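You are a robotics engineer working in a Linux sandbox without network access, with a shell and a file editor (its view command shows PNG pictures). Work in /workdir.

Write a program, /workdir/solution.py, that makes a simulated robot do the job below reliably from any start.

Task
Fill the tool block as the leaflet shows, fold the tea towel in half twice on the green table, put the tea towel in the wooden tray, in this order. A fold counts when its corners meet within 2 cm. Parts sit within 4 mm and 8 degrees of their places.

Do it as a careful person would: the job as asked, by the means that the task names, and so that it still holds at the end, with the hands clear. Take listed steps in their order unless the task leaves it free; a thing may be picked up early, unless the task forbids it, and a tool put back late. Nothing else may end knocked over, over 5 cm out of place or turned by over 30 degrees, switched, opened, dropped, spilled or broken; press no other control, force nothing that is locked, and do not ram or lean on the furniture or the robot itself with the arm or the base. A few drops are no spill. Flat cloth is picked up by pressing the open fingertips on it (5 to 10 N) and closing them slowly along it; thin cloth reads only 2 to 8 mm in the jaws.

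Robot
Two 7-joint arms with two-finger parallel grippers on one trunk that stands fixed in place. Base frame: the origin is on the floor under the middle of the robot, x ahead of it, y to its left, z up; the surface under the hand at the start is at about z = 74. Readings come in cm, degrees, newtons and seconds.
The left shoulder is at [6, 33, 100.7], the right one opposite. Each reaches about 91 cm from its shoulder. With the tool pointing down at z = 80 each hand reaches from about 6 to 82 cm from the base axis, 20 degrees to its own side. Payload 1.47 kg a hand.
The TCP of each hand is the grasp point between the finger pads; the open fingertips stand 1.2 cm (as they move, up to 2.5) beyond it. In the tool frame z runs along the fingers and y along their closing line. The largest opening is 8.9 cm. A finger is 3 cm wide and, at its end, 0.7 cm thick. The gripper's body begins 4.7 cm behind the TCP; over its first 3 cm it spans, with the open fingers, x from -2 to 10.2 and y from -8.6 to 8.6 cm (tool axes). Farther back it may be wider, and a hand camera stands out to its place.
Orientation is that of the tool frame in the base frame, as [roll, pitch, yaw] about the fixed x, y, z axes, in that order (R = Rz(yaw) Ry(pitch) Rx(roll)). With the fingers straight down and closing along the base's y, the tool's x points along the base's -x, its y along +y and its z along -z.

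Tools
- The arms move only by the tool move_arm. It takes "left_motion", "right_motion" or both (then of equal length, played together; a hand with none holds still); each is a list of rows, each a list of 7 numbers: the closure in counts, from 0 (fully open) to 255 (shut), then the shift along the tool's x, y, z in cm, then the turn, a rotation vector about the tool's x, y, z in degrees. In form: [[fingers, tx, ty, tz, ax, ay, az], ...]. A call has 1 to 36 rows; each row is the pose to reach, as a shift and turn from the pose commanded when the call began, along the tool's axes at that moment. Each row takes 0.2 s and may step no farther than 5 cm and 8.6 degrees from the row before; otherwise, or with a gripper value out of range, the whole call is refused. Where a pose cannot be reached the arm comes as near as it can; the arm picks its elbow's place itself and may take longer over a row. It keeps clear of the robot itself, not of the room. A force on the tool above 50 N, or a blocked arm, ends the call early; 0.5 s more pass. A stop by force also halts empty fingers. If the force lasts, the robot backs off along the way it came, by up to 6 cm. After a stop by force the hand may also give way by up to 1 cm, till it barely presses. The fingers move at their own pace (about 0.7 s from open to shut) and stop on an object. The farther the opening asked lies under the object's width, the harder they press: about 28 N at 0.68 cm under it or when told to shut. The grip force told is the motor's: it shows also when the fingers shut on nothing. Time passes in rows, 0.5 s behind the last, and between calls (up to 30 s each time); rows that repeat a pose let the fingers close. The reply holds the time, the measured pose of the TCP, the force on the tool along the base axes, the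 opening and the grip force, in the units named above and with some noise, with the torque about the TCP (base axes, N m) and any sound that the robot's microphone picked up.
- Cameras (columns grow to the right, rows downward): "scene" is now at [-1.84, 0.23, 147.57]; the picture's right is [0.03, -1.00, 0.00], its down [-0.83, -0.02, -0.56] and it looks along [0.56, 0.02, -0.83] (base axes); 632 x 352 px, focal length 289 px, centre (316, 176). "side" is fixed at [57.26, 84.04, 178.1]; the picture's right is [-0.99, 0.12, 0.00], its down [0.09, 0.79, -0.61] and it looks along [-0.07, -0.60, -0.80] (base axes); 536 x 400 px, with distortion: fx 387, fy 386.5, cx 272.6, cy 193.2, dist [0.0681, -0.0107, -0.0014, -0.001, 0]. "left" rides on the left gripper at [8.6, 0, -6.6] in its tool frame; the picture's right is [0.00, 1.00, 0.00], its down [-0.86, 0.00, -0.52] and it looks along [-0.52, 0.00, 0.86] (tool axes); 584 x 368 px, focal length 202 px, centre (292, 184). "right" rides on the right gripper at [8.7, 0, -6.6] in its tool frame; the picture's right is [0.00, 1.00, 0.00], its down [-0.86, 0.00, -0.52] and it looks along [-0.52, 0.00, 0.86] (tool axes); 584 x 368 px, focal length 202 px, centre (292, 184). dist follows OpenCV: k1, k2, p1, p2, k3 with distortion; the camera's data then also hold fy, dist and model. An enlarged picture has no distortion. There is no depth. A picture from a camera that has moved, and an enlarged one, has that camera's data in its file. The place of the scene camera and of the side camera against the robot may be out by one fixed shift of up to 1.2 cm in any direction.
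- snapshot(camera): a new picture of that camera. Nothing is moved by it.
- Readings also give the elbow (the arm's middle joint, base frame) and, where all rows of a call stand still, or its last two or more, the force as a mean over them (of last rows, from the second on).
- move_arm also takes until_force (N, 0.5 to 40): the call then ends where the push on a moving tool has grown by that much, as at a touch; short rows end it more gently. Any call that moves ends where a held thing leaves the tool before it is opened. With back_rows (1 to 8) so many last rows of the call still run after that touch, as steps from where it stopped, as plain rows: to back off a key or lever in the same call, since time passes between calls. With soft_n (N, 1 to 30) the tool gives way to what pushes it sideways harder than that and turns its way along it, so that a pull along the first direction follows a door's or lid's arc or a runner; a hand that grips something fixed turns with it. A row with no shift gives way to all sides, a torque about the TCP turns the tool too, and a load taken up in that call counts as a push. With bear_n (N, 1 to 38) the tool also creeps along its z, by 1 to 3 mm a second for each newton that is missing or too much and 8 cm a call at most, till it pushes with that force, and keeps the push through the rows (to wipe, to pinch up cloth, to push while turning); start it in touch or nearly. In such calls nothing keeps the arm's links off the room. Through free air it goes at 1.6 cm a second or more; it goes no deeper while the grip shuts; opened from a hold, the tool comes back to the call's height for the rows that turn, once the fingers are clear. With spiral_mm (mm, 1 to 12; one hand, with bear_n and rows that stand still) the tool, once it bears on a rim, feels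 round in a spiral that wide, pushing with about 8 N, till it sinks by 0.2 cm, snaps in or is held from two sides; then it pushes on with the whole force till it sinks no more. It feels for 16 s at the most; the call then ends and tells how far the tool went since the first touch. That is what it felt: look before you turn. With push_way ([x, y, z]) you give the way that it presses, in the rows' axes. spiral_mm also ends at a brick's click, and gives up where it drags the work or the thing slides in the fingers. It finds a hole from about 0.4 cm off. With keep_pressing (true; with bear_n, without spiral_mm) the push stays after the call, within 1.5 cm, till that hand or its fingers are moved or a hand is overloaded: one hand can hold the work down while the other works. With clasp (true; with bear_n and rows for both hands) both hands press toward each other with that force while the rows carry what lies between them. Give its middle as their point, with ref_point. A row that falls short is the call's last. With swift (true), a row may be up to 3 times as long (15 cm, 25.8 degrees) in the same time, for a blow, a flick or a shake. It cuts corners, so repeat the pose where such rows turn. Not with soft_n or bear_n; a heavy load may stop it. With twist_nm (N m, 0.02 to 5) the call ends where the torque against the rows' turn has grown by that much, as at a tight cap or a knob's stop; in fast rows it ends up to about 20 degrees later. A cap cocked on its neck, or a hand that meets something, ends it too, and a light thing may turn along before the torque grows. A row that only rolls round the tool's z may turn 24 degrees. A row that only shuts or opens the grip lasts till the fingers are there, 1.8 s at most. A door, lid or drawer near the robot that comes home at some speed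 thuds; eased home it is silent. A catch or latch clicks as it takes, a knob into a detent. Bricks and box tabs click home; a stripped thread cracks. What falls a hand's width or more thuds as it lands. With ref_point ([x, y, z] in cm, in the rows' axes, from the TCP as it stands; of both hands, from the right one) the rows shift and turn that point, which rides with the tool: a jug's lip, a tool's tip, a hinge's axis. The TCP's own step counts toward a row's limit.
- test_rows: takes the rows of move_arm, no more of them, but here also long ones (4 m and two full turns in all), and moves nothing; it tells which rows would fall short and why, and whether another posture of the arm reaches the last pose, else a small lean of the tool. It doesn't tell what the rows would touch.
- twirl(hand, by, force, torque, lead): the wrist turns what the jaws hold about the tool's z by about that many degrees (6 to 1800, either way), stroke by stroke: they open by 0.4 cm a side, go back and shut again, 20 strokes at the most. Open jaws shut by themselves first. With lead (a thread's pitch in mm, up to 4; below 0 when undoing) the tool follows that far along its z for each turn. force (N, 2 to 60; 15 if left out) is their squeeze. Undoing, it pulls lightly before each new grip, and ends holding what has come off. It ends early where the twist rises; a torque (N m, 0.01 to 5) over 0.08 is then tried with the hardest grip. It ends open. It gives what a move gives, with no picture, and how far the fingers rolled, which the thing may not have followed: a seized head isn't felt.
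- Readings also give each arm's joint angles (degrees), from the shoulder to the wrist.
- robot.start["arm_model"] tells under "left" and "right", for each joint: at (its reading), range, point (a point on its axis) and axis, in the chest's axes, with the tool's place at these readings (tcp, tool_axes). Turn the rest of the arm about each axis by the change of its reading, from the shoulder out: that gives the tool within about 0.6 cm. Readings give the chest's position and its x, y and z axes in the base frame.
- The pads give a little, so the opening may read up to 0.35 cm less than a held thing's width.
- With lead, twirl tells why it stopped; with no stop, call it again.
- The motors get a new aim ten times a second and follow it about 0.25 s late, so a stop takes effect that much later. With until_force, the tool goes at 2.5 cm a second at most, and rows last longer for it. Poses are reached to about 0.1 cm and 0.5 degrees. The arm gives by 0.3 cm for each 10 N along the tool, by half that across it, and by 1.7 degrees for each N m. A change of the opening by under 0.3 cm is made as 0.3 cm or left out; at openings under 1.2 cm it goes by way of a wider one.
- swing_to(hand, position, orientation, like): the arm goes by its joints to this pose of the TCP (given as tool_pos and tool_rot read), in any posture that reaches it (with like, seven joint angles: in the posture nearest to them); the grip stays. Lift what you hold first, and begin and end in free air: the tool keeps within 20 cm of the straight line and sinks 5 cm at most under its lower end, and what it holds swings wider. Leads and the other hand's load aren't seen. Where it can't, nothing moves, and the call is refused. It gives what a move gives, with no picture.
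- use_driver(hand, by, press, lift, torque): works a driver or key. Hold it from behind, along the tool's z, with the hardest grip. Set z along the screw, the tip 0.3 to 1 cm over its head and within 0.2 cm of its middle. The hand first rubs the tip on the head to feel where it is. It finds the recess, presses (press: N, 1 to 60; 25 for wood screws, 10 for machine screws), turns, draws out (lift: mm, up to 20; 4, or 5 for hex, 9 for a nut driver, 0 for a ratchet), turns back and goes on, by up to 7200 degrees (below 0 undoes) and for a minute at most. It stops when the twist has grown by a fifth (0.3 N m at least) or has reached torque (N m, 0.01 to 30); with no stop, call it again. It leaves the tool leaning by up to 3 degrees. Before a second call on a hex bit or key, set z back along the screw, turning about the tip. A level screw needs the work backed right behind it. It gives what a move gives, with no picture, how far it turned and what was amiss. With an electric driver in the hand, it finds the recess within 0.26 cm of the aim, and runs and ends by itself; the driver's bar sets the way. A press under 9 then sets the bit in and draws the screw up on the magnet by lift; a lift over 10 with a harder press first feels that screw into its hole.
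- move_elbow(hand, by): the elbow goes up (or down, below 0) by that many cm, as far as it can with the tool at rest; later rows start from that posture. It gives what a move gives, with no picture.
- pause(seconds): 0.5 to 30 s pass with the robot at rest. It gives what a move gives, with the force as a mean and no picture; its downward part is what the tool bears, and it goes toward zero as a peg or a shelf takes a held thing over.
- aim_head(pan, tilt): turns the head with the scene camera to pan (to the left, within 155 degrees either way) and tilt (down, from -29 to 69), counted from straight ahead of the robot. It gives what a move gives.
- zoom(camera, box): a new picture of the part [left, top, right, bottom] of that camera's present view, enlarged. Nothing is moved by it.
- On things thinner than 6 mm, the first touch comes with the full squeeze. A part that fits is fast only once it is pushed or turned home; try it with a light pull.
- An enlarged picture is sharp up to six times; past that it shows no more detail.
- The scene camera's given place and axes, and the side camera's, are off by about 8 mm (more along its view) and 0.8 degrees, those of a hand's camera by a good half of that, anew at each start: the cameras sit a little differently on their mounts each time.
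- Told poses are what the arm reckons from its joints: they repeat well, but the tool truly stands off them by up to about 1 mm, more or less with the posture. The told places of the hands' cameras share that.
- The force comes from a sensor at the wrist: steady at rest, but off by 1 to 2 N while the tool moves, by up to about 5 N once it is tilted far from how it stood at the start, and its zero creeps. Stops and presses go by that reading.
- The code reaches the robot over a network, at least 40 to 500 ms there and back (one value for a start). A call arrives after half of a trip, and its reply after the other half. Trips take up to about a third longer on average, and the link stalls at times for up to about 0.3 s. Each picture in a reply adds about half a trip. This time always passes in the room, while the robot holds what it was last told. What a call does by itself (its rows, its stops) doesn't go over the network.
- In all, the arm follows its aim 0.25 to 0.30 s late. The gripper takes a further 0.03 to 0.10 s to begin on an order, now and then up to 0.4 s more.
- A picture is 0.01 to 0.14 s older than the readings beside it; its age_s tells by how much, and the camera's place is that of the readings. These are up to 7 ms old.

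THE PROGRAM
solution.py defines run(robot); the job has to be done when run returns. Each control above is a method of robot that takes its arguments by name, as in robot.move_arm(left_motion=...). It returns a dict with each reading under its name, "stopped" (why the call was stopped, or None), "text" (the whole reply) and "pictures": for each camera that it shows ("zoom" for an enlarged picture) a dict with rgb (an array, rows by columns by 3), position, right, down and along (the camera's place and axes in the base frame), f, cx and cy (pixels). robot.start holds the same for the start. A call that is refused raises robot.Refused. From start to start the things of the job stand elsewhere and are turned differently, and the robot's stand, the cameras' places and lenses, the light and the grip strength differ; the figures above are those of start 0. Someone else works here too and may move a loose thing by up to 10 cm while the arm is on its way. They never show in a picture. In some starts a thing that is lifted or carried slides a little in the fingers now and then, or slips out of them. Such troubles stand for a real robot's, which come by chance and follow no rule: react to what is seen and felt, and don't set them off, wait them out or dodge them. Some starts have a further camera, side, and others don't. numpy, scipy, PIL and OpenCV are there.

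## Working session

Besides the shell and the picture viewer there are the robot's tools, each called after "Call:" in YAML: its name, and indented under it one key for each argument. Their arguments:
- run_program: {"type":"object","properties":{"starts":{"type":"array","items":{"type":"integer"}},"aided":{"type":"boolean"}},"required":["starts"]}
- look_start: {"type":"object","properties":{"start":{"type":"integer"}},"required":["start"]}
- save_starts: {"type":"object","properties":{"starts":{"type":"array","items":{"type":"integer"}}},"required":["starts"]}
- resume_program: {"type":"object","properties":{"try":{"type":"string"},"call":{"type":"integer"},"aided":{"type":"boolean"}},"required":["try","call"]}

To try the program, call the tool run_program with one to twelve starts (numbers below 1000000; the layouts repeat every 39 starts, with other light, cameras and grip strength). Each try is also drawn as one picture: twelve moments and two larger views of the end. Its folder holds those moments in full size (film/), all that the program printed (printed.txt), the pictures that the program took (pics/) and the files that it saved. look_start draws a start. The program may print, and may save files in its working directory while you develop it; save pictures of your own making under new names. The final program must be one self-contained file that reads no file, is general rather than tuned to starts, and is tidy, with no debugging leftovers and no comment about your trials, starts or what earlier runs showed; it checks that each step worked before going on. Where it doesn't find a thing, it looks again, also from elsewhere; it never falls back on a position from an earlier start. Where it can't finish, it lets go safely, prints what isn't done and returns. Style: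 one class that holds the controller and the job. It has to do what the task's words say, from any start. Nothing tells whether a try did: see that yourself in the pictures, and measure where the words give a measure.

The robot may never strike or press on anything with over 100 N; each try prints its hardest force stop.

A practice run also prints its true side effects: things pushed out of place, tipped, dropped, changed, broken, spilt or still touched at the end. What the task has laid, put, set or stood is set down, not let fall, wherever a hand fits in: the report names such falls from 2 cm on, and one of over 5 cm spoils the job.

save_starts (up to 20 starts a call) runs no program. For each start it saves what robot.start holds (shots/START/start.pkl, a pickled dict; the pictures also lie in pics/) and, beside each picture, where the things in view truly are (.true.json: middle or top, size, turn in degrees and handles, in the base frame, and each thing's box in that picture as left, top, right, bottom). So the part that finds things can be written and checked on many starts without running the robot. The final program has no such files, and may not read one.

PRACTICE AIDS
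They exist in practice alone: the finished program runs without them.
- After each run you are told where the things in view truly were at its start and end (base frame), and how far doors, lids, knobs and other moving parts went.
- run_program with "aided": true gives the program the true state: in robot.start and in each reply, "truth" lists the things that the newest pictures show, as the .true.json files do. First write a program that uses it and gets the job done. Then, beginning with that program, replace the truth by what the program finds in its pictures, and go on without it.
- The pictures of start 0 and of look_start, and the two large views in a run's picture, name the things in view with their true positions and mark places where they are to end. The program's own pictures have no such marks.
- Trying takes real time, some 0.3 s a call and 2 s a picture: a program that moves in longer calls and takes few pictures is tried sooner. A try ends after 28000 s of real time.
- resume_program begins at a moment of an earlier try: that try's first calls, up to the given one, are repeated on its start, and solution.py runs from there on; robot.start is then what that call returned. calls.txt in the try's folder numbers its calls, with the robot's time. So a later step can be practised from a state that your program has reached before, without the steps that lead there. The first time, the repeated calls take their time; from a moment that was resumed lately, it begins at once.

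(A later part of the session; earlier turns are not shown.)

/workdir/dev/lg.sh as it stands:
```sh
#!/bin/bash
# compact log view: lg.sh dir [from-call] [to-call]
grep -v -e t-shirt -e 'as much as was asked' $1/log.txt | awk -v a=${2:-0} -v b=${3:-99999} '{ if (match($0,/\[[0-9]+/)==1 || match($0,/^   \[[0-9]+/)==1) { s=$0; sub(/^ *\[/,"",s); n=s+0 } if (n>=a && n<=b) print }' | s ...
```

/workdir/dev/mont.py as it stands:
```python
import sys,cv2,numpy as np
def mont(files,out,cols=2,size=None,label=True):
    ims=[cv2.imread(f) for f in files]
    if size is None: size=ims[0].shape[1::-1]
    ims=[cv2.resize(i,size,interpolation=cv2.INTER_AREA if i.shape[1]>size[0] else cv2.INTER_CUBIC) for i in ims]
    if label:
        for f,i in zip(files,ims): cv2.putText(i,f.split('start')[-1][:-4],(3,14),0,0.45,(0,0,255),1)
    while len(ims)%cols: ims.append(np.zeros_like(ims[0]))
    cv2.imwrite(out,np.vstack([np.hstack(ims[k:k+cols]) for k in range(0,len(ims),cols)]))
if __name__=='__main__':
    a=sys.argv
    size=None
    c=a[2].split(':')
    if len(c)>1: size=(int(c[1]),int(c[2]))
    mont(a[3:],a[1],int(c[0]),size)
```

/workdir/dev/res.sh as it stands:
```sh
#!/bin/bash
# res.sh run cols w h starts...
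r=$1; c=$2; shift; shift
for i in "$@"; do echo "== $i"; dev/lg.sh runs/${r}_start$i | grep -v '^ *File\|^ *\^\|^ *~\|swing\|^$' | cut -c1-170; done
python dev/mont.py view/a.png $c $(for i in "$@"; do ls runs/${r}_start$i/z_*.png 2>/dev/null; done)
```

Call:
run_program:
  starts: [0,1,3,4,10,11,19,21,30,31,36]
  aided: true

```text
start 0: the program ran to its end; ended at 110 s after 34 calls; force stops 0; side effects: none; picture: runs/017_start0/film.png
truly, at the start (base frame, cm): tool block middle [59.5, 33.7, 76.0], turned 89.0 degrees; little spade middle [41.1, 30.8, 74.7], turned -174.0 degrees; little rake middle [29.5, 25.2, 74.7], turned -180.0 degrees; little tamper middle [45.3, 33.1, 74.7], turned -180.0 degrees; little brush middle [35.3, 31.6, 74.7], turned 179.0 degrees; little dibber middle [50.7, 32.6, 74.7], turned 167.0 degrees; gravel vial middle [66.4, 6.8, 77.0], turned 146.0 degrees; sand vial middle [83.0, -2.7, 77.0], turned 166.0 degrees; charcoal vial middle [67.6, -9.2, 77.0], turned -148.0 degrees; chalk vial middle [84.6, 5.7, 77.0], turned 20.0 degrees; bark vial middle [64.5, 16.8, 77.0], turned -86.0 degrees; tea towel middle [42.8, -4.6, 74.1], its own corners [[28.8, -25.6, 74.1], [56.9, -24.7, 74.1], [56.2, 15.5, 74.1], [28.1, 14.7, 74.1]], 100% lying open; green table top [66.5, 0.0, 74.0], turned 90.0 degrees; wooden tray top [58.4, -40.9, 74.5], turned 70.0 degrees; wooden tray middle [58.4, -40.9, 75.4], turned -110.0 degrees
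truly, at the end (base frame, cm): tool block middle [59.5, 33.7, 76.0], turned 89.0 degrees; little spade middle [41.1, 30.8, 74.7], turned -174.0 degrees; little rake middle [29.5, 25.2, 74.7], turned -180.0 degrees; little tamper middle [45.3, 33.1, 74.7], turned -180.0 degrees; little brush middle [35.3, 31.6, 74.7], turned 179.0 degrees; little dibber middle [50.7, 32.6, 74.7], turned 167.0 degrees; gravel vial middle [66.4, 6.8, 77.0], turned 146.0 degrees; sand vial middle [83.0, -2.7, 77.0], turned 166.0 degrees; charcoal vial middle [67.6, -9.2, 77.0], turned -148.0 degrees; chalk vial middle [84.6, 5.7, 77.0], turned 20.0 degrees; bark vial middle [64.5, 16.8, 77.0], turned -86.0 degrees; tea towel middle [39.3, -34.9, 74.8], its own corners [[32.1, -23.7, 74.1], [33.9, -26.7, 74.1], [35.5, -27.1, 74.1], [36.3, -29.3, 74.1]], 27% lying open; green table top [66.5, 0.0, 74.0], turned 90.0 degrees; wooden tray top [58.4, -40.9, 74.5], turned 70.0 degrees; wooden tray middle [58.4, -40.9, 75.4], turned -110.0 degrees

start 1: the program ran to its end; ended at 108 s after 32 calls; force stops 0; side effects: none; picture: runs/017_start1/film.png
truly, at the start (base frame, cm): tool block middle [61.5, 37.5, 76.0], turned -90.0 degrees; little spade middle [40.7, 29.3, 74.7], turned 171.0 degrees; little rake middle [31.8, 28.1, 74.7], turned 173.0 degrees; little tamper middle [45.3, 33.1, 74.7], turned -180.0 degrees; little brush middle [36.1, 31.4, 74.7], turned -180.0 degrees; little dibber middle [50.0, 26.7, 74.7], turned 167.0 degrees; gravel vial middle [78.3, -8.0, 77.0], turned -59.0 degrees; sand vial middle [63.2, -1.7, 77.0], turned -170.0 degrees; charcoal vial middle [73.3, -16.1, 77.0], turned 92.0 degrees; chalk vial middle [69.7, 6.3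, 77.0], turned 8.0 degrees; bark vial middle [69.9, -1.0, 77.0], turned 100.0 degrees; tea towel middle [43.7, -1.8, 74.1], its own corners [[27.3, -21.0, 74.1], [55.3, -23.5, 74.1], [59.4, 16.6, 74.1], [31.4, 19.1, 74.1]], 100% lying open; green table top [66.5, 0.0, 74.0], turned 90.0 degrees; wooden tray top [46.1, -38.9, 74.5], turned 99.0 degrees; wooden tray middle [46.1, -38.9, 75.4], turned -81.0 degrees; tool block leaflet middle [78.3, 31.2, 87.3], turned -90.0 degrees
truly, at the end (base frame, cm): tool block middle [61.5, 37.5, 76.0], turned -90.0 degrees; little spade middle [40.7, 29.3, 74.7], turned 171.0 degrees; little rake middle [31.8, 28.1, 74.7], turned 173.0 degrees; little tamper middle [45.3, 33.1, 74.7], turned -180.0 degrees; little brush middle [36.1, 31.4, 74.7], turned -180.0 degrees; little dibber middle [50.0, 26.7, 74.7], turned 167.0 degrees; gravel vial middle [78.3, -8.0, 77.0], turned -59.0 degrees; sand vial middle [63.2, -1.7, 77.0], turned -170.0 degrees; charcoal vial middle [73.3, -16.1, 77.0], turned 92.0 degrees; chalk vial middle [69.7, 6.3, 77.0], turned 8.0 degrees; bark vial middle [69.9, -1.0, 77.0], turned 100.0 degrees; tea towel middle [37.4, -35.8, 76.3], its own corners [[29.8, -26.4, 74.1], [31.0, -26.0, 74.1], [34.1, -26.2, 74.1], [30.6, -29.9, 76.0]], 26% lying open; green table top [66.5, 0.0, 74.0], turned 90.0 degrees; wooden tray top [45.8, -39.0, 74.5], turned 98.0 degrees; wooden tray middle [45.8, -39.0, 75.4], turned -82.0 degrees

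start 3: the program ran to its end; ended at 96 s after 32 calls; force stops 0; side effects: none; picture: runs/017_start3/film.png
truly, at the start (base frame, cm): tool block middle [58.9, 38.8, 76.0], turned 89.0 degrees; little spade middle [39.8, 30.2, 74.7], turned 179.0 degrees; little rake middle [29.9, 28.4, 74.7], turned 175.0 degrees; little tamper middle [44.9, 25.0, 74.7], turned 173.0 degrees; little brush middle [35.4, 26.5, 74.7], turned -177.0 degrees; little dibber middle [50.7, 29.0, 74.7], turned -172.0 degrees; gravel vial middle [62.2, 1.9, 77.0], turned -78.0 degrees; sand vial middle [67.8, -1.5, 77.0], turned -147.0 degrees; charcoal vial middle [82.6, -4.1, 77.0], turned -131.0 degrees; chalk vial middle [67.8, 6.8, 77.0], turned 26.0 degrees; bark vial middle [77.4, -16.6, 77.0], turned 26.0 degrees; tea towel middle [45.1, -10.2, 74.1], its own corners [[30.1, -30.5, 74.1], [58.3, -30.9, 74.1], [59.4, 9.3, 74.1], [31.3, 9.7, 74.1]], 100% lying open; green table top [66.5, -5.0, 74.0], turned 90.0 degrees; wooden tray top [57.0, -43.2, 74.5], turned 79.0 degrees
truly, at the end (base frame, cm): tool block middle [58.9, 38.8, 76.0], turned 89.0 degrees; little spade middle [39.8, 30.2, 74.7], turned 179.0 degrees; little rake middle [29.9, 28.4, 74.7], turned 175.0 degrees; little tamper middle [44.9, 25.0, 74.7], turned 173.0 degrees; little brush middle [35.4, 26.5, 74.7], turned -177.0 degrees; little dibber middle [50.7, 29.0, 74.7], turned -172.0 degrees; gravel vial middle [62.2, 1.9, 77.0], turned -78.0 degrees; sand vial middle [67.8, -1.5, 77.0], turned -147.0 degrees; charcoal vial middle [82.6, -4.1, 77.0], turned -131.0 degrees; chalk vial middle [67.8, 6.8, 77.0], turned 26.0 degrees; bark vial middle [77.4, -16.6, 77.0],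 turned 26.0 degrees; tea towel middle [37.9, -44.3, 75.1], its own corners [[30.3, -34.4, 74.1], [31.5, -33.4, 74.1], [34.6, -33.4, 74.1], [35.8, -35.3, 74.1]], 27% lying open; green table top [66.5, -5.0, 74.0], turned 90.0 degrees; wooden tray top [57.0, -43.2, 74.5], turned 79.0 degrees; wooden tray middle [57.0, -43.2, 75.4], turned -101.0 degrees

start 4: the program ran to its end; ended at 110 s after 34 calls; force stops 0; side effects: none; picture: runs/017_start4/film.png
truly, at the start (base frame, cm): tool block middle [54.5, 37.8, 76.0], turned 87.0 degrees; little spade middle [34.8, 27.3, 74.7], turned -178.0 degrees; little rake middle [26.6, 23.7, 74.7], turned 172.0 degrees; little tamper middle [40.1, 21.5, 74.7], turned -173.0 degrees; little brush middle [31.1, 26.4, 74.7], turned -180.0 degrees; little dibber middle [45.2, 22.4, 74.7], turned -173.0 degrees; gravel vial middle [67.9, 1.4, 77.0], turned -177.0 degrees; sand vial middle [57.4, -9.7, 77.0], turned -55.0 degrees; charcoal vial middle [62.7, -11.6, 77.0], turned -173.0 degrees; chalk vial middle [59.9, 7.2, 77.0], turned 33.0 degrees; bark vial middle [61.5, -2.4, 77.0], turned -97.0 degrees; tea towel middle [37.3, -9.1, 74.1], its own corners [[23.1, -30.0, 74.1], [51.3, -29.3, 74.1], [50.8, 10.9, 74.1], [22.7, 10.3, 74.1]], 100% lying open; green table top [61.5, -5.0, 74.0], turned 90.0 degrees; wooden tray top [39.9, -47.5, 74.5], turned 107.0 degrees; tool block leaflet middle [76.2, 30.0, 87.3], turned -85.0 degrees; wooden tray middle [39.9, -47.5, 75.4], turned -73.0 degrees
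truly, at the end (base frame, cm): tool block middle [54.5, 37.8, 76.0], turned 87.0 degrees; little spade middle [34.8, 27.3, 74.7], turned -178.0 degrees; little rake middle [26.6, 23.7, 74.7], turned 172.0 degrees; little tamper middle [40.1, 21.5, 74.7], turned -173.0 degrees; little brush middle [31.1, 26.4, 74.7], turned -180.0 degrees; little dibber middle [45.2, 22.4, 74.7], turned -173.0 degrees; gravel vial middle [67.9, 1.4, 77.0], turned -177.0 degrees; sand vial middle [57.4, -9.7, 77.0], turned -55.0 degrees; charcoal vial middle [62.7, -11.6, 77.0], turned -173.0 degrees; chalk vial middle [59.9, 7.2, 77.0], turned 33.0 degrees; bark vial middle [61.5, -2.4, 77.0], turned -97.0 degrees; tea towel middle [32.7, -41.9, 76.2], its own corners [[23.2, -33.6, 74.1], [38.3, -31.6, 74.1], [39.3, -31.5, 74.1], [25.0, -38.6, 74.1]], 29% lying open; green table top [61.5, -5.0, 74.0], turned 90.0 degrees; wooden tray top [38.7, -49.1, 74.5], turned 108.0 degrees; wooden tray middle [38.7, -49.1, 75.4], turned -72.0 degrees

start 10: the program ran to its end; ended at 111 s after 36 calls; force stops 0; side effects: none; picture: runs/017_start10/film.png
truly, at the start (base frame, cm): tool block middle [58.4, 25.4, 76.0], turned -86.0 degrees; little spade middle [40.5, 24.9, 74.7], turned -175.0 degrees; little rake middle [30.4, 25.9, 74.7], turned -173.0 degrees; little tamper middle [45.3, 23.1, 74.7], turned -180.0 degrees; little brush middle [35.7, 23.7, 74.7], turned -178.0 degrees; little dibber middle [49.5, 17.4, 74.7], turned -171.0 degrees; gravel vial middle [61.7, -5.4, 77.0], turned -170.0 degrees; sand vial middle [76.2, -5.6, 77.0], turned -76.0 degrees; charcoal vial middle [79.6, -18.9, 77.0], turned -17.0 degrees; chalk vial middle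 [73.9, -18.1, 77.0], turned -21.0 degrees; bark vial middle [65.0, 5.0, 77.0], turned -136.0 degrees; tea towel middle [42.8, -14.1, 74.1], its own corners [[27.4, -34.1, 74.1], [55.6, -35.1, 74.1], [57.5, 5.1, 74.1], [29.4, 6.1, 74.1]], 100% lying open; green table top [66.5, -10.0, 74.0], turned 90.0 degrees; wooden tray top [57.1, -48.0, 74.5], turned 105.0 degrees; tool block leaflet middle [84.9, 22.4, 87.3], turned -85.0 degrees; wooden tray middle [57.1, -48.0, 75.4], turned -75.0 degrees
truly, at the end (base frame, cm): tool block middle [58.4, 25.4, 76.0], turned -86.0 degrees; little spade middle [40.5, 24.9, 74.7], turned -175.0 degrees; little rake middle [30.4, 25.9, 74.7], turned -173.0 degrees; little tamper middle [45.3, 23.1, 74.7], turned -180.0 degrees; little brush middle [35.7, 23.7, 74.7], turned -178.0 degrees; little dibber middle [49.5, 17.4, 74.7], turned -171.0 degrees; gravel vial middle [61.7, -5.4, 77.0], turned -170.0 degrees; sand vial middle [76.2, -5.6, 77.0], turned -76.0 degrees; charcoal vial middle [79.6, -18.9, 77.0], turned -17.0 degrees; chalk vial middle [73.9, -18.1, 77.0], turned -21.0 degrees; bark vial middle [65.0, 5.0, 77.0], turned -136.0 degrees; tea towel middle [38.9, -44.3, 75.4], its own corners [[31.9, -32.7, 74.1], [33.0, -33.5, 74.1], [35.3, -36.6, 74.1], [35.3, -42.2, 74.1]], 27% lying open; green table top [66.5, -10.0, 74.0], turned 90.0 degrees; wooden tray top [57.1, -48.0, 74.5], turned 105.0 degrees; wooden tray middle [57.1, -48.0, 75.4], turned -75.0 degrees; folded yellow t-shirt middle [51.5, 66.8, 77.1], turned -89.0 degrees

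start 11: the program ran to its end; ended at 105 s after 32 calls; force stops 0; side effects: none; picture: runs/017_start11/film.png
truly, at the start (base frame, cm): tool block middle [61.7, 39.0, 76.0], turned 101.0 degrees; little spade middle [40.5, 30.6, 74.7], turned -180.0 degrees; little rake middle [30.1, 37.2, 74.7], turned -176.0 degrees; little tamper middle [44.3, 29.8, 74.7], turned -177.0 degrees; little brush middle [35.9, 29.7, 74.7], turned -179.0 degrees; little dibber middle [51.8, 31.9, 74.7], turned -177.0 degrees; gravel vial middle [64.1, 1.5, 77.0], turned -94.0 degrees; sand vial middle [65.2, -19.1, 77.0], turned -141.0 degrees; charcoal vial middle [79.8, -10.1, 77.0], turned -64.0 degrees; chalk vial middle [69.9, -1.9, 77.0], turned -22.0 degrees; bark vial middle [67.7, 16.5, 77.0], turned -131.0 degrees; tea towel middle [44.1, -1.5, 74.1], its own corners [[29.5, -22.1, 74.1], [57.6, -22.0, 74.1], [58.1, 18.2, 74.1], [29.9, 18.2, 74.1]], 100% lying open; green table top [66.5, 0.0, 74.0], turned 90.0 degrees; wooden tray top [45.1, -39.1, 74.5], turned 111.0 degrees; tool block leaflet middle [81.5, 31.7, 87.3], turned -90.0 degrees; wooden tray middle [45.1, -39.1, 75.4], turned -69.0 degrees
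truly, at the end (base frame, cm): tool block middle [61.7, 39.0, 76.0], turned 101.0 degrees; little spade middle [40.6, 30.7, 74.7], turned -180.0 degrees; little rake middle [30.1, 37.2, 74.7], turned -176.0 degrees; little tamper middle [44.3, 29.8, 74.7], turned -177.0 degrees; little brush middle [35.9, 29.7, 74.7], turned -179.0 degrees; little dibber middle [51.8, 31.9, 74.7], turned -177.0 degrees; gravel vial middle [64.1, 1.5, 77.0], turned -94.0 degrees; sand vial middle [65.2, -19.1, 77.0], turned -141.0 degrees; charcoal vial middle [79.8, -10.1, 77.0], turned -64.0 degrees; chalk vial middle [69.9, -1.9, 77.0], turned -22.0 degrees; bark vial middle [67.7, 16.5, 77.0], turned -131.0 degrees; tea towel middle [39.6, -0.2, 74.2], its own corners [[32.5, -20.5, 74.1], [32.7, -19.8, 75.2], [33.3, 18.9, 74.3], [33.2, 19.2, 74.1]], 53% lying open; green table top [66.5, 0.0, 74.0], turned 90.0 degrees; wooden tray top [45.1, -39.1, 74.5], turned 111.0 degrees; tool block leaflet middle [81.5, 31.7, 87.3], turned -90.0 degrees

start 19: the program ran to its end; ended at 115 s after 36 calls; force stops 0; side effects: none; picture: runs/017_start19/film.png
truly, at the start (base frame, cm): tool block middle [56.0, 37.7, 76.0], turned 77.0 degrees; little spade middle [35.4, 29.0, 74.7], turned 179.0 degrees; little rake middle [26.1, 29.4, 74.7], turned 173.0 degrees; little tamper middle [39.7, 33.1, 74.7], turned 177.0 degrees; little brush middle [31.4, 27.9, 74.7], turned 177.0 degrees; little dibber middle [44.8, 30.7, 74.7], turned 171.0 degrees; gravel vial middle [59.6, 6.3, 77.0], turned -90.0 degrees; sand vial middle [55.7, -17.0, 77.0], turned 14.0 degrees; charcoal vial middle [57.1, -10.1, 77.0], turned 66.0 degrees; chalk vial middle [69.0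, -0.8, 77.0], turned -44.0 degrees; bark vial middle [59.9, -0.4, 77.0], turned -65.0 degrees; tea towel middle [37.8, -9.8, 74.1], its own corners [[23.0, -30.3, 74.1], [51.2, -30.4, 74.1], [51.9, 9.8, 74.1], [23.8, 10.0, 74.1]], 100% lying open; green table top [61.5, -5.0, 74.0], turned 90.0 degrees; wooden tray top [45.0, -46.7, 74.5], turned 107.0 degrees; wooden tray middle [45.0, -46.7, 75.4], turned -73.0 degrees
truly, at the end (base frame, cm): tool block middle [56.0, 37.7, 76.0], turned 77.0 degrees; little spade middle [35.4, 29.0, 74.7], turned 179.0 degrees; little rake middle [26.1, 29.4, 74.7], turned 173.0 degrees; little tamper middle [39.7, 33.1, 74.7], turned 177.0 degrees; little brush middle [31.4, 27.9, 74.7], turned 177.0 degrees; little dibber middle [44.8, 30.7, 74.7], turned 171.0 degrees; gravel vial middle [59.7, 6.3, 77.0], turned -91.0 degrees; sand vial middle [55.9, -17.0, 77.0], turned 14.0 degrees; charcoal vial middle [57.1, -10.1, 77.0], turned 66.0 degrees; chalk vial middle [69.0, -0.8, 77.0], turned -44.0 degrees; bark vial middle [59.9, -0.4, 77.0], turned -65.0 degrees; tea towel middle [36.6, 0.5, 75.0], its own corners [[29.1, -9.6, 74.1], [32.7, 10.5, 74.5], [32.2, 13.7, 74.5], [32.2, 14.4, 74.1]], 32% lying open; green table top [61.5, -5.0, 74.0], turned 90.0 degrees; wooden tray top [45.0, -46.7, 74.5], turned 107.0 degrees; tool block leaflet middle [77.7, 24.8, 87.3], turned -89.0 degrees

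start 21: the program ran to its end; ended at 101 s after 34 calls; force stops 0; side effects: none; picture: runs/017_start21/film.png
truly, at the start (base frame, cm): tool block middle [58.6, 27.5, 76.0], turned -85.0 degrees; little spade middle [40.1, 30.1, 74.7], turned -177.0 degrees; little rake middle [30.9, 32.2, 74.7], turned -178.0 degrees; little tamper middle [45.3, 31.7, 74.7], turned 179.0 degrees; little brush middle [36.1, 26.4, 74.7], turned -180.0 degrees; little dibber middle [49.4, 26.8, 74.7], turned -177.0 degrees; gravel vial middle [72.2, 6.2, 77.0], turned -147.0 degrees; sand vial middle [66.0, 3.1, 77.0], turned -88.0 degrees; charcoal vial middle [72.3, -1.3, 77.0], turned 81.0 degrees; chalk vial middle [62.8, -9.8, 77.0], turned 0.0 degrees; bark vial middle [65.4, -2.4, 77.0], turned -53.0 degrees; tea towel middle [44.7, -8.4, 74.1], its own corners [[29.9, -28.8, 74.1], [58.0, -29.1, 74.1], [58.9, 11.2, 74.1], [30.7, 11.4, 74.1]], 100% lying open; green table top [66.5, -5.0, 74.0], turned 90.0 degrees; wooden tray top [56.5, -43.7, 74.5], turned 86.0 degrees; tool block leaflet middle [88.8, 18.3, 87.3], turned -98.0 degrees
truly, at the end (base frame, cm): tool block middle [58.6, 27.5, 76.0], turned -85.0 degrees; little spade middle [40.1, 30.1, 74.7], turned -177.0 degrees; little rake middle [30.9, 32.2, 74.7], turned -178.0 degrees; little tamper middle [45.3, 31.7, 74.7], turned 179.0 degrees; little brush middle [36.1, 26.4, 74.7], turned -180.0 degrees; little dibber middle [49.4, 26.8, 74.7], turned -177.0 degrees; gravel vial middle [72.2, 6.2, 77.0], turned -147.0 degrees; sand vial middle [66.0, 3.1, 77.0], turned -88.0 degrees; charcoal vial middle [72.3, -1.3, 77.0], turned 81.0 degrees; chalk vial middle [62.8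, -9.8, 77.0], turned 0.0 degrees; bark vial middle [65.4, -2.4, 77.0], turned -53.0 degrees; tea towel middle [40.5, -5.4, 74.4], its own corners [[33.2, -25.2, 74.3], [33.5, -24.5, 75.6], [35.0, 11.2, 76.6], [35.3, 11.9, 76.4]], 47% lying open; green table top [66.5, -5.0, 74.0], turned 90.0 degrees; wooden tray top [56.5, -43.7, 74.5], turned 86.0 degrees

start 30: the program ran to its end; ended at 41 s after 13 calls; force stops 0; side effects: none; picture: runs/017_start30/film.png
truly, at the start (base frame, cm): tool block middle [60.5, 49.2, 76.0], turned -72.0 degrees; little spade middle [40.6, 40.1, 74.7], turned 172.0 degrees; little rake middle [30.4, 34.1, 74.7], turned 178.0 degrees; little tamper middle [45.3, 38.1, 74.7], turned -180.0 degrees; little brush middle [35.7, 37.1, 74.7], turned 177.0 degrees; little dibber middle [48.8, 38.6, 74.7], turned -179.0 degrees; gravel vial middle [66.7, 13.1, 77.0], turned -131.0 degrees; sand vial middle [74.7, 3.9, 77.0], turned 33.0 degrees; charcoal vial middle [63.4, -4.6, 77.0], turned 8.0 degrees; chalk vial middle [69.0, 3.5, 77.0], turned -73.0 degrees; bark vial middle [61.3, 13.5, 77.0], turned -98.0 degrees; tea towel middle [42.2, 2.1, 74.1], its own corners [[27.2, -18.3, 74.1], [55.4, -18.6, 74.1], [56.5, 21.6, 74.1], [28.3, 22.0, 74.1]], 100% lying open; green table top [66.5, 5.0, 74.0], turned 90.0 degrees; wooden tray top [46.6, -33.8, 74.5], turned 88.0 degrees; wooden tray middle [46.6, -33.8, 75.4], turned -92.0 degrees
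truly, at the end (base frame, cm): tool block middle [60.5, 49.2, 76.0], turned -72.0 degrees; little spade middle [40.6, 40.1, 74.7], turned 172.0 degrees; little rake middle [30.4, 34.1, 74.7], turned 178.0 degrees; little tamper middle [45.3, 38.1, 74.7], turned -180.0 degrees; little brush middle [35.7, 37.1, 74.7], turned 177.0 degrees; little dibber middle [48.8, 38.6, 74.7], turned -179.0 degrees; gravel vial middle [66.7, 13.1, 77.0], turned -131.0 degrees; sand vial middle [74.7, 3.9, 77.0], turned 33.0 degrees; charcoal vial middle [63.4, -4.6, 77.0], turned 8.0 degrees; chalk vial middle [69.0, 3.5, 77.0], turned -73.0 degrees; bark vial middle [61.3, 13.5, 77.0], turned -98.0 degrees; tea towel middle [39.4, 1.4, 74.3], its own corners [[30.6, -18.5, 74.2], [32.9, -17.0, 75.8], [34.9, 21.6, 75.2], [35.0, 21.5, 74.1]], 53% lying open; green table top [66.5, 5.0, 74.0], turned 90.0 degrees; wooden tray top [46.6, -33.8, 74.5], turned 88.0 degrees; wooden tray middle [46.6, -33.8, 75.4], turned -92.0 degrees

start 31: the program ran to its end; ended at 99 s after 32 calls; force stops 0; side effects: none; picture: runs/017_start31/film.png
truly, at the start (base frame, cm): tool block middle [56.7, 27.6, 76.0], turned -86.0 degrees; little spade middle [36.3, 23.6, 74.7], turned -178.0 degrees; little rake middle [25.8, 26.4, 74.7], turned 170.0 degrees; little tamper middle [41.8, 18.1, 74.7], turned 173.0 degrees; little brush middle [31.5, 24.3, 74.7], turned 175.0 degrees; little dibber middle [46.9, 26.0, 74.7], turned 179.0 degrees; gravel vial middle [61.7, -0.4, 77.0], turned -83.0 degrees; sand vial middle [56.6, -10.2, 77.0], turned 167.0 degrees; charcoal vial middle [57.9, -15.8, 77.0], turned 168.0 degrees; chalk vial middle [75.0, -10.1, 77.0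], turned -41.0 degrees; bark vial middle [67.8, -5.2, 77.0], turned -10.0 degrees; tea towel middle [38.1, -13.9, 74.1], its own corners [[24.5, -35.2, 74.1], [52.5, -33.8, 74.1], [51.1, 6.5, 74.1], [23.0, 5.1, 74.1]], 100% lying open; green table top [61.5, -10.0, 74.0], turned 90.0 degrees; wooden tray top [49.6, -47.1, 74.5], turned 90.0 degrees; tool block leaflet middle [77.8, 25.1, 87.3], turned -98.0 degrees
truly, at the end (base frame, cm): tool block middle [56.7, 27.6, 76.0], turned -86.0 degrees; little spade middle [36.3, 23.6, 74.7], turned -178.0 degrees; little rake middle [25.8, 26.4, 74.7], turned 170.0 degrees; little tamper middle [41.8, 18.1, 74.7], turned 173.0 degrees; little brush middle [31.5, 24.3, 74.7], turned 175.0 degrees; little dibber middle [46.9, 26.0, 74.7], turned 179.0 degrees; gravel vial middle [61.7, -0.4, 77.0], turned -83.0 degrees; sand vial middle [56.6, -10.2, 77.0], turned 167.0 degrees; charcoal vial middle [57.8, -15.8, 77.0], turned 168.0 degrees; chalk vial middle [75.0, -10.1, 77.0], turned -41.0 degrees; bark vial middle [67.8, -5.2, 77.0], turned -10.0 degrees; tea towel middle [36.5, -4.6, 75.1], its own corners [[30.4, -13.7, 74.2], [32.0, 5.3, 74.4], [30.7, 6.7, 74.3], [31.6, 9.7, 74.1]], 31% lying open; green table top [61.5, -10.0, 74.0], turned 90.0 degrees; wooden tray top [50.1, -48.5, 74.5], turned 93.0 degrees; folded yellow t-shirt middle [46.5, 66.8, 77.1], turned -89.0 degrees; folded yellow t-shirt middle [46.8, 67.2, 75.0], turned -91.0 degrees

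start 36: the program ran to its end; ended at 44 s after 14 calls; force stops 0; side effects: none; picture: runs/017_start36/film.png
truly, at the start (base frame, cm): tool block middle [59.3, 41.0, 76.0], turned -93.0 degrees; little spade middle [40.5, 35.2, 74.7], turned 179.0 degrees; little rake middle [30.0, 37.6, 74.7], turned 175.0 degrees; little tamper middle [44.8, 39.0, 74.7], turned -180.0 degrees; little brush middle [35.8, 35.1, 74.7], turned 177.0 degrees; little dibber middle [50.0, 42.7, 74.7], turned -175.0 degrees; gravel vial middle [73.9, -8.9, 77.0], turned 11.0 degrees; sand vial middle [62.5, 14.4, 77.0], turned -50.0 degrees; charcoal vial middle [70.4, 5.9, 77.0], turned 170.0 degrees; chalk vial middle [70.3, -1.1, 77.0], turned 3.0 degrees; bark vial middle [69.8, 18.7, 77.0], turned 55.0 degrees; tea towel middle [44.9, 4.0, 74.1], its own corners [[29.9, -16.4, 74.1], [58.1, -16.7, 74.1], [59.2, 23.5, 74.1], [31.0, 23.9, 74.1]], 100% lying open; green table top [66.5, 5.0, 74.0], turned 90.0 degrees; wooden tray top [49.5, -38.3, 74.5], turned 74.0 degrees; wooden tray middle [49.5, -38.3, 75.4], turned -106.0 degrees
truly, at the end (base frame, cm): tool block middle [59.3, 41.0, 76.0], turned -93.0 degrees; little spade middle [40.5, 35.2, 74.7], turned 179.0 degrees; little rake middle [30.0, 37.6, 74.7], turned 175.0 degrees; little tamper middle [44.8, 39.0, 74.7], turned -180.0 degrees; little brush middle [35.8, 35.1, 74.7], turned 177.0 degrees; little dibber middle [50.0, 42.7, 74.7], turned -175.0 degrees; gravel vial middle [73.9, -8.9, 77.0], turned 11.0 degrees; sand vial middle [62.5, 14.4, 77.0], turned -50.0 degrees; charcoal vial middle [70.4, 5.9, 77.0], turned 170.0 degrees; chalk vial middle [70.3, -1.1, 77.0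], turned 3.0 degrees; bark vial middle [69.8, 18.7, 77.0], turned 55.0 degrees; tea towel middle [39.7, 3.4, 74.3], its own corners [[31.3, -16.5, 74.2], [32.5, -16.0, 75.9], [34.3, 23.3, 75.2], [34.7, 23.3, 74.1]], 52% lying open; green table top [66.5, 5.0, 74.0], turned 90.0 degrees; wooden tray top [49.5, -38.3, 74.5], turned 74.0 degrees; wooden tray middle [49.5, -38.3, 75.4], turned -106.0 degrees
```

```bash
cd /workdir && dev/res.sh 017 6:290:210 0 1 3 4 10 11 19 21 31 | grep -v END; for i in 30 36; do tail -3 runs/017_start$i/log.txt; done
```

```text
== 0
(0, .6, 1, 6.9, 4, 5.5)
[13] fold1 32 -26 (1.2 .7 1.8) (-.2 .0 .8) top 2.0
[22] fold2 32 -24 (0.2 .7 .2) (0.4 .0 .2) (0.5 .7 1.2) top 2.3
[27] hang len 18.9 dz -.07 tq -.19 w .92 .73 32 -23 (1.8 -2.7 .5) (3.9 -.7 .0) (2.9 -2.2 3.0) top 23.0
[32] laid 32 -24 (1.8 -3.0 .0) (3.4 -3.4 .0) (4.2 -5.6 .0) top 5.2
== 1
(0, .8, 1, 6.9, 3, 4.5)
[11] fold1 32 -22 (1.1 .4 1.7) (-.1 .0 1.0) top 1.9
[20] fold2 32 -20 (0.2 .4 .2) (0.0 .0 .3) (0.3 .6 1.4) top 2.3
[25] hang len 18.9 dz -.15 tq -.15 w 1.22 1.1 32 -19 (1.4 -1.4 .1) (3.3 -1.1 -.4) (2.0 -1.9 2.6) top 23.6
[30] laid 30 -26 (1.2 .4 .0) (4.3 .2 .0) (0.8 -3.5 1.9) top 5.9
== 3
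(0, .4, 1, 6.9, 3, 5)
[11] fold1 32 -31 (0.5 .5 1.5) (-.6 -.1 1.1) top 1.9
[20] fold2 32 -29 (-.1 .6 .2) (-.8 .0 .3) (0.1 -.2 1.0) top 2.9
[25] hang len 18.8 dz -.02 tq -.02 w .77 .44 32 -28 (0.9 -1.1 .1) (3.0 -.2 -.2) (3.7 -1.3 1.4) top 23.5
[30] laid 30 -34 (1.2 1.0 .0) (4.3 1.0 .0) (5.5 -.9 .0) top 4.7
== 4
(0, .6, 1, 6.9, 2.2, 4)
[13] fold1 26 -30 (1.3 .4 1.7) (-.2 .0 1.2) top 2.0
[22] fold2 26 -28 (0.4 .5 .2) (0.2 .1 .3) (0.6 1.0 1.1) top 2.4
[27] hang len 18.9 dz -.06 tq -.21 w 1.18 1.06 28 -28 (9.0 -2.3 -2.5) (8.9 -2.8 -2.5) (-.7 -2.3 4.0) top 24.3
 [31] TM wooden tray [39.9, -47.5, 75.4] -> [38.7, -49.1, 75.4] -71.0 0
[32] laid 23 -34 (15.1 2.0 .0) (16.1 2.1 .0) (1.8 -5.0 .0) top 5.6
== 10
(0, .6, 1.3, 6.9, 3.5, 5)
[13] fold1 32 -35 (0.4 .7 1.4) (0.1 .1 1.1) top 1.9
[24] fold2 33 -33 (0.0 .8 .2) (-.1 .3 .3) (0.1 1.2 1.0) top 2.3
[29] hang len 18.9 dz -.09 tq -.16 w .97 .76 32 -32 (2.1 -.6 -.3) (3.8 -1.1 -.1) (4.1 -2.4 2.7) top 23.8
[34] laid 32 -33 (1.1 -.8 .0) (3.4 -3.9 .0) (3.4 -9.5 .0) top 4.6
== 11
(1, .8, 0, 6, 4, 5)
[11] fold1 32 -22 (0.3 .7 1.4) (0.0 .1 1.0) top 1.9
[20] fold2 32 -20 (-.1 .6 .2) (-.4 .1 .3) (-.2 1.1 1.1) top 2.5
[25] hang len 18.8 dz .55 tq -.04 w 4.65 .23 32 -20 (0.2 .7 1.1) (0.3 18.1 21.0) (0.6 21.0 21.1) top 22.0
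[30] laid 32 -20 (0.2 .7 1.1) (0.8 39.4 .2) (0.7 39.7 .0) top 1.7
== 19
(1, .8, 1, 6, 4, 5.5)
[15] fold1 30 -31 (0.3 .8 1.4) (0.1 .2 1.0) top 1.8
[24] fold2 30 -29 (0.0 .8 .2) (-.1 .3 .3) (0.0 1.4 1.1) top 2.3
[29] hang len 18.9 dz .00 tq -.00 w .49 .26 29 -10 (2.4 -.8 21.7) (2.9 -.8 22.5) (2.5 2.4 22.9) top 23.0
[34] laid 29 -10 (3.6 20.1 .4) (3.1 23.3 .4) (3.1 24.0 .0) top 5.2
== 21
(1, .65, 1, 6, 5, 6.5)
[13] fold1 32 -29 (1.4 1.1 2.0) (-.4 .0 1.1) top 2.2
[22] fold2 32 -28 (0.0 .7 .2) (0.1 .2 .3) (0.8 -.2 1.1) top 2.7
[27] hang len 18.8 dz -.02 tq -.12 w .42 .42 33 -25 (0.3 .7 1.1) (1.8 15.6 21.1) (1.6 15.6 21.2) top 22.5
[32] laid 33 -25 (0.3 .7 1.3) (1.8 36.4 2.3) (2.1 37.1 2.1) top 4.7
== 31
(1, 1.0, 1, 6, 4, 5.5)
[11] fold1 32 -35 (0.5 .6 1.3) (-.2 .0 .9) top 1.8
[20] fold2 32 -33 (0.2 .5 .2) (-.2 .2 .3) (-.1 1.0 1.2) top 2.4
[25] hang len 18.7 dz -.05 tq -.13 w .65 .31 31 -14 (0.1 .8 20.9) (-.3 1.0 22.0) (0.4 2.5 23.3) top 23.9
[30] laid 30 -14 (1.6 19.0 .2) (0.3 20.4 .1) (1.2 23.4 -.1) top 4.7
RuntimeError: the right hand has no clear way

[13 p0 t41] END real 87 cpu 1
RuntimeError: the right hand has no clear way

[14 p0 t44] END real 99 cpu 2
```

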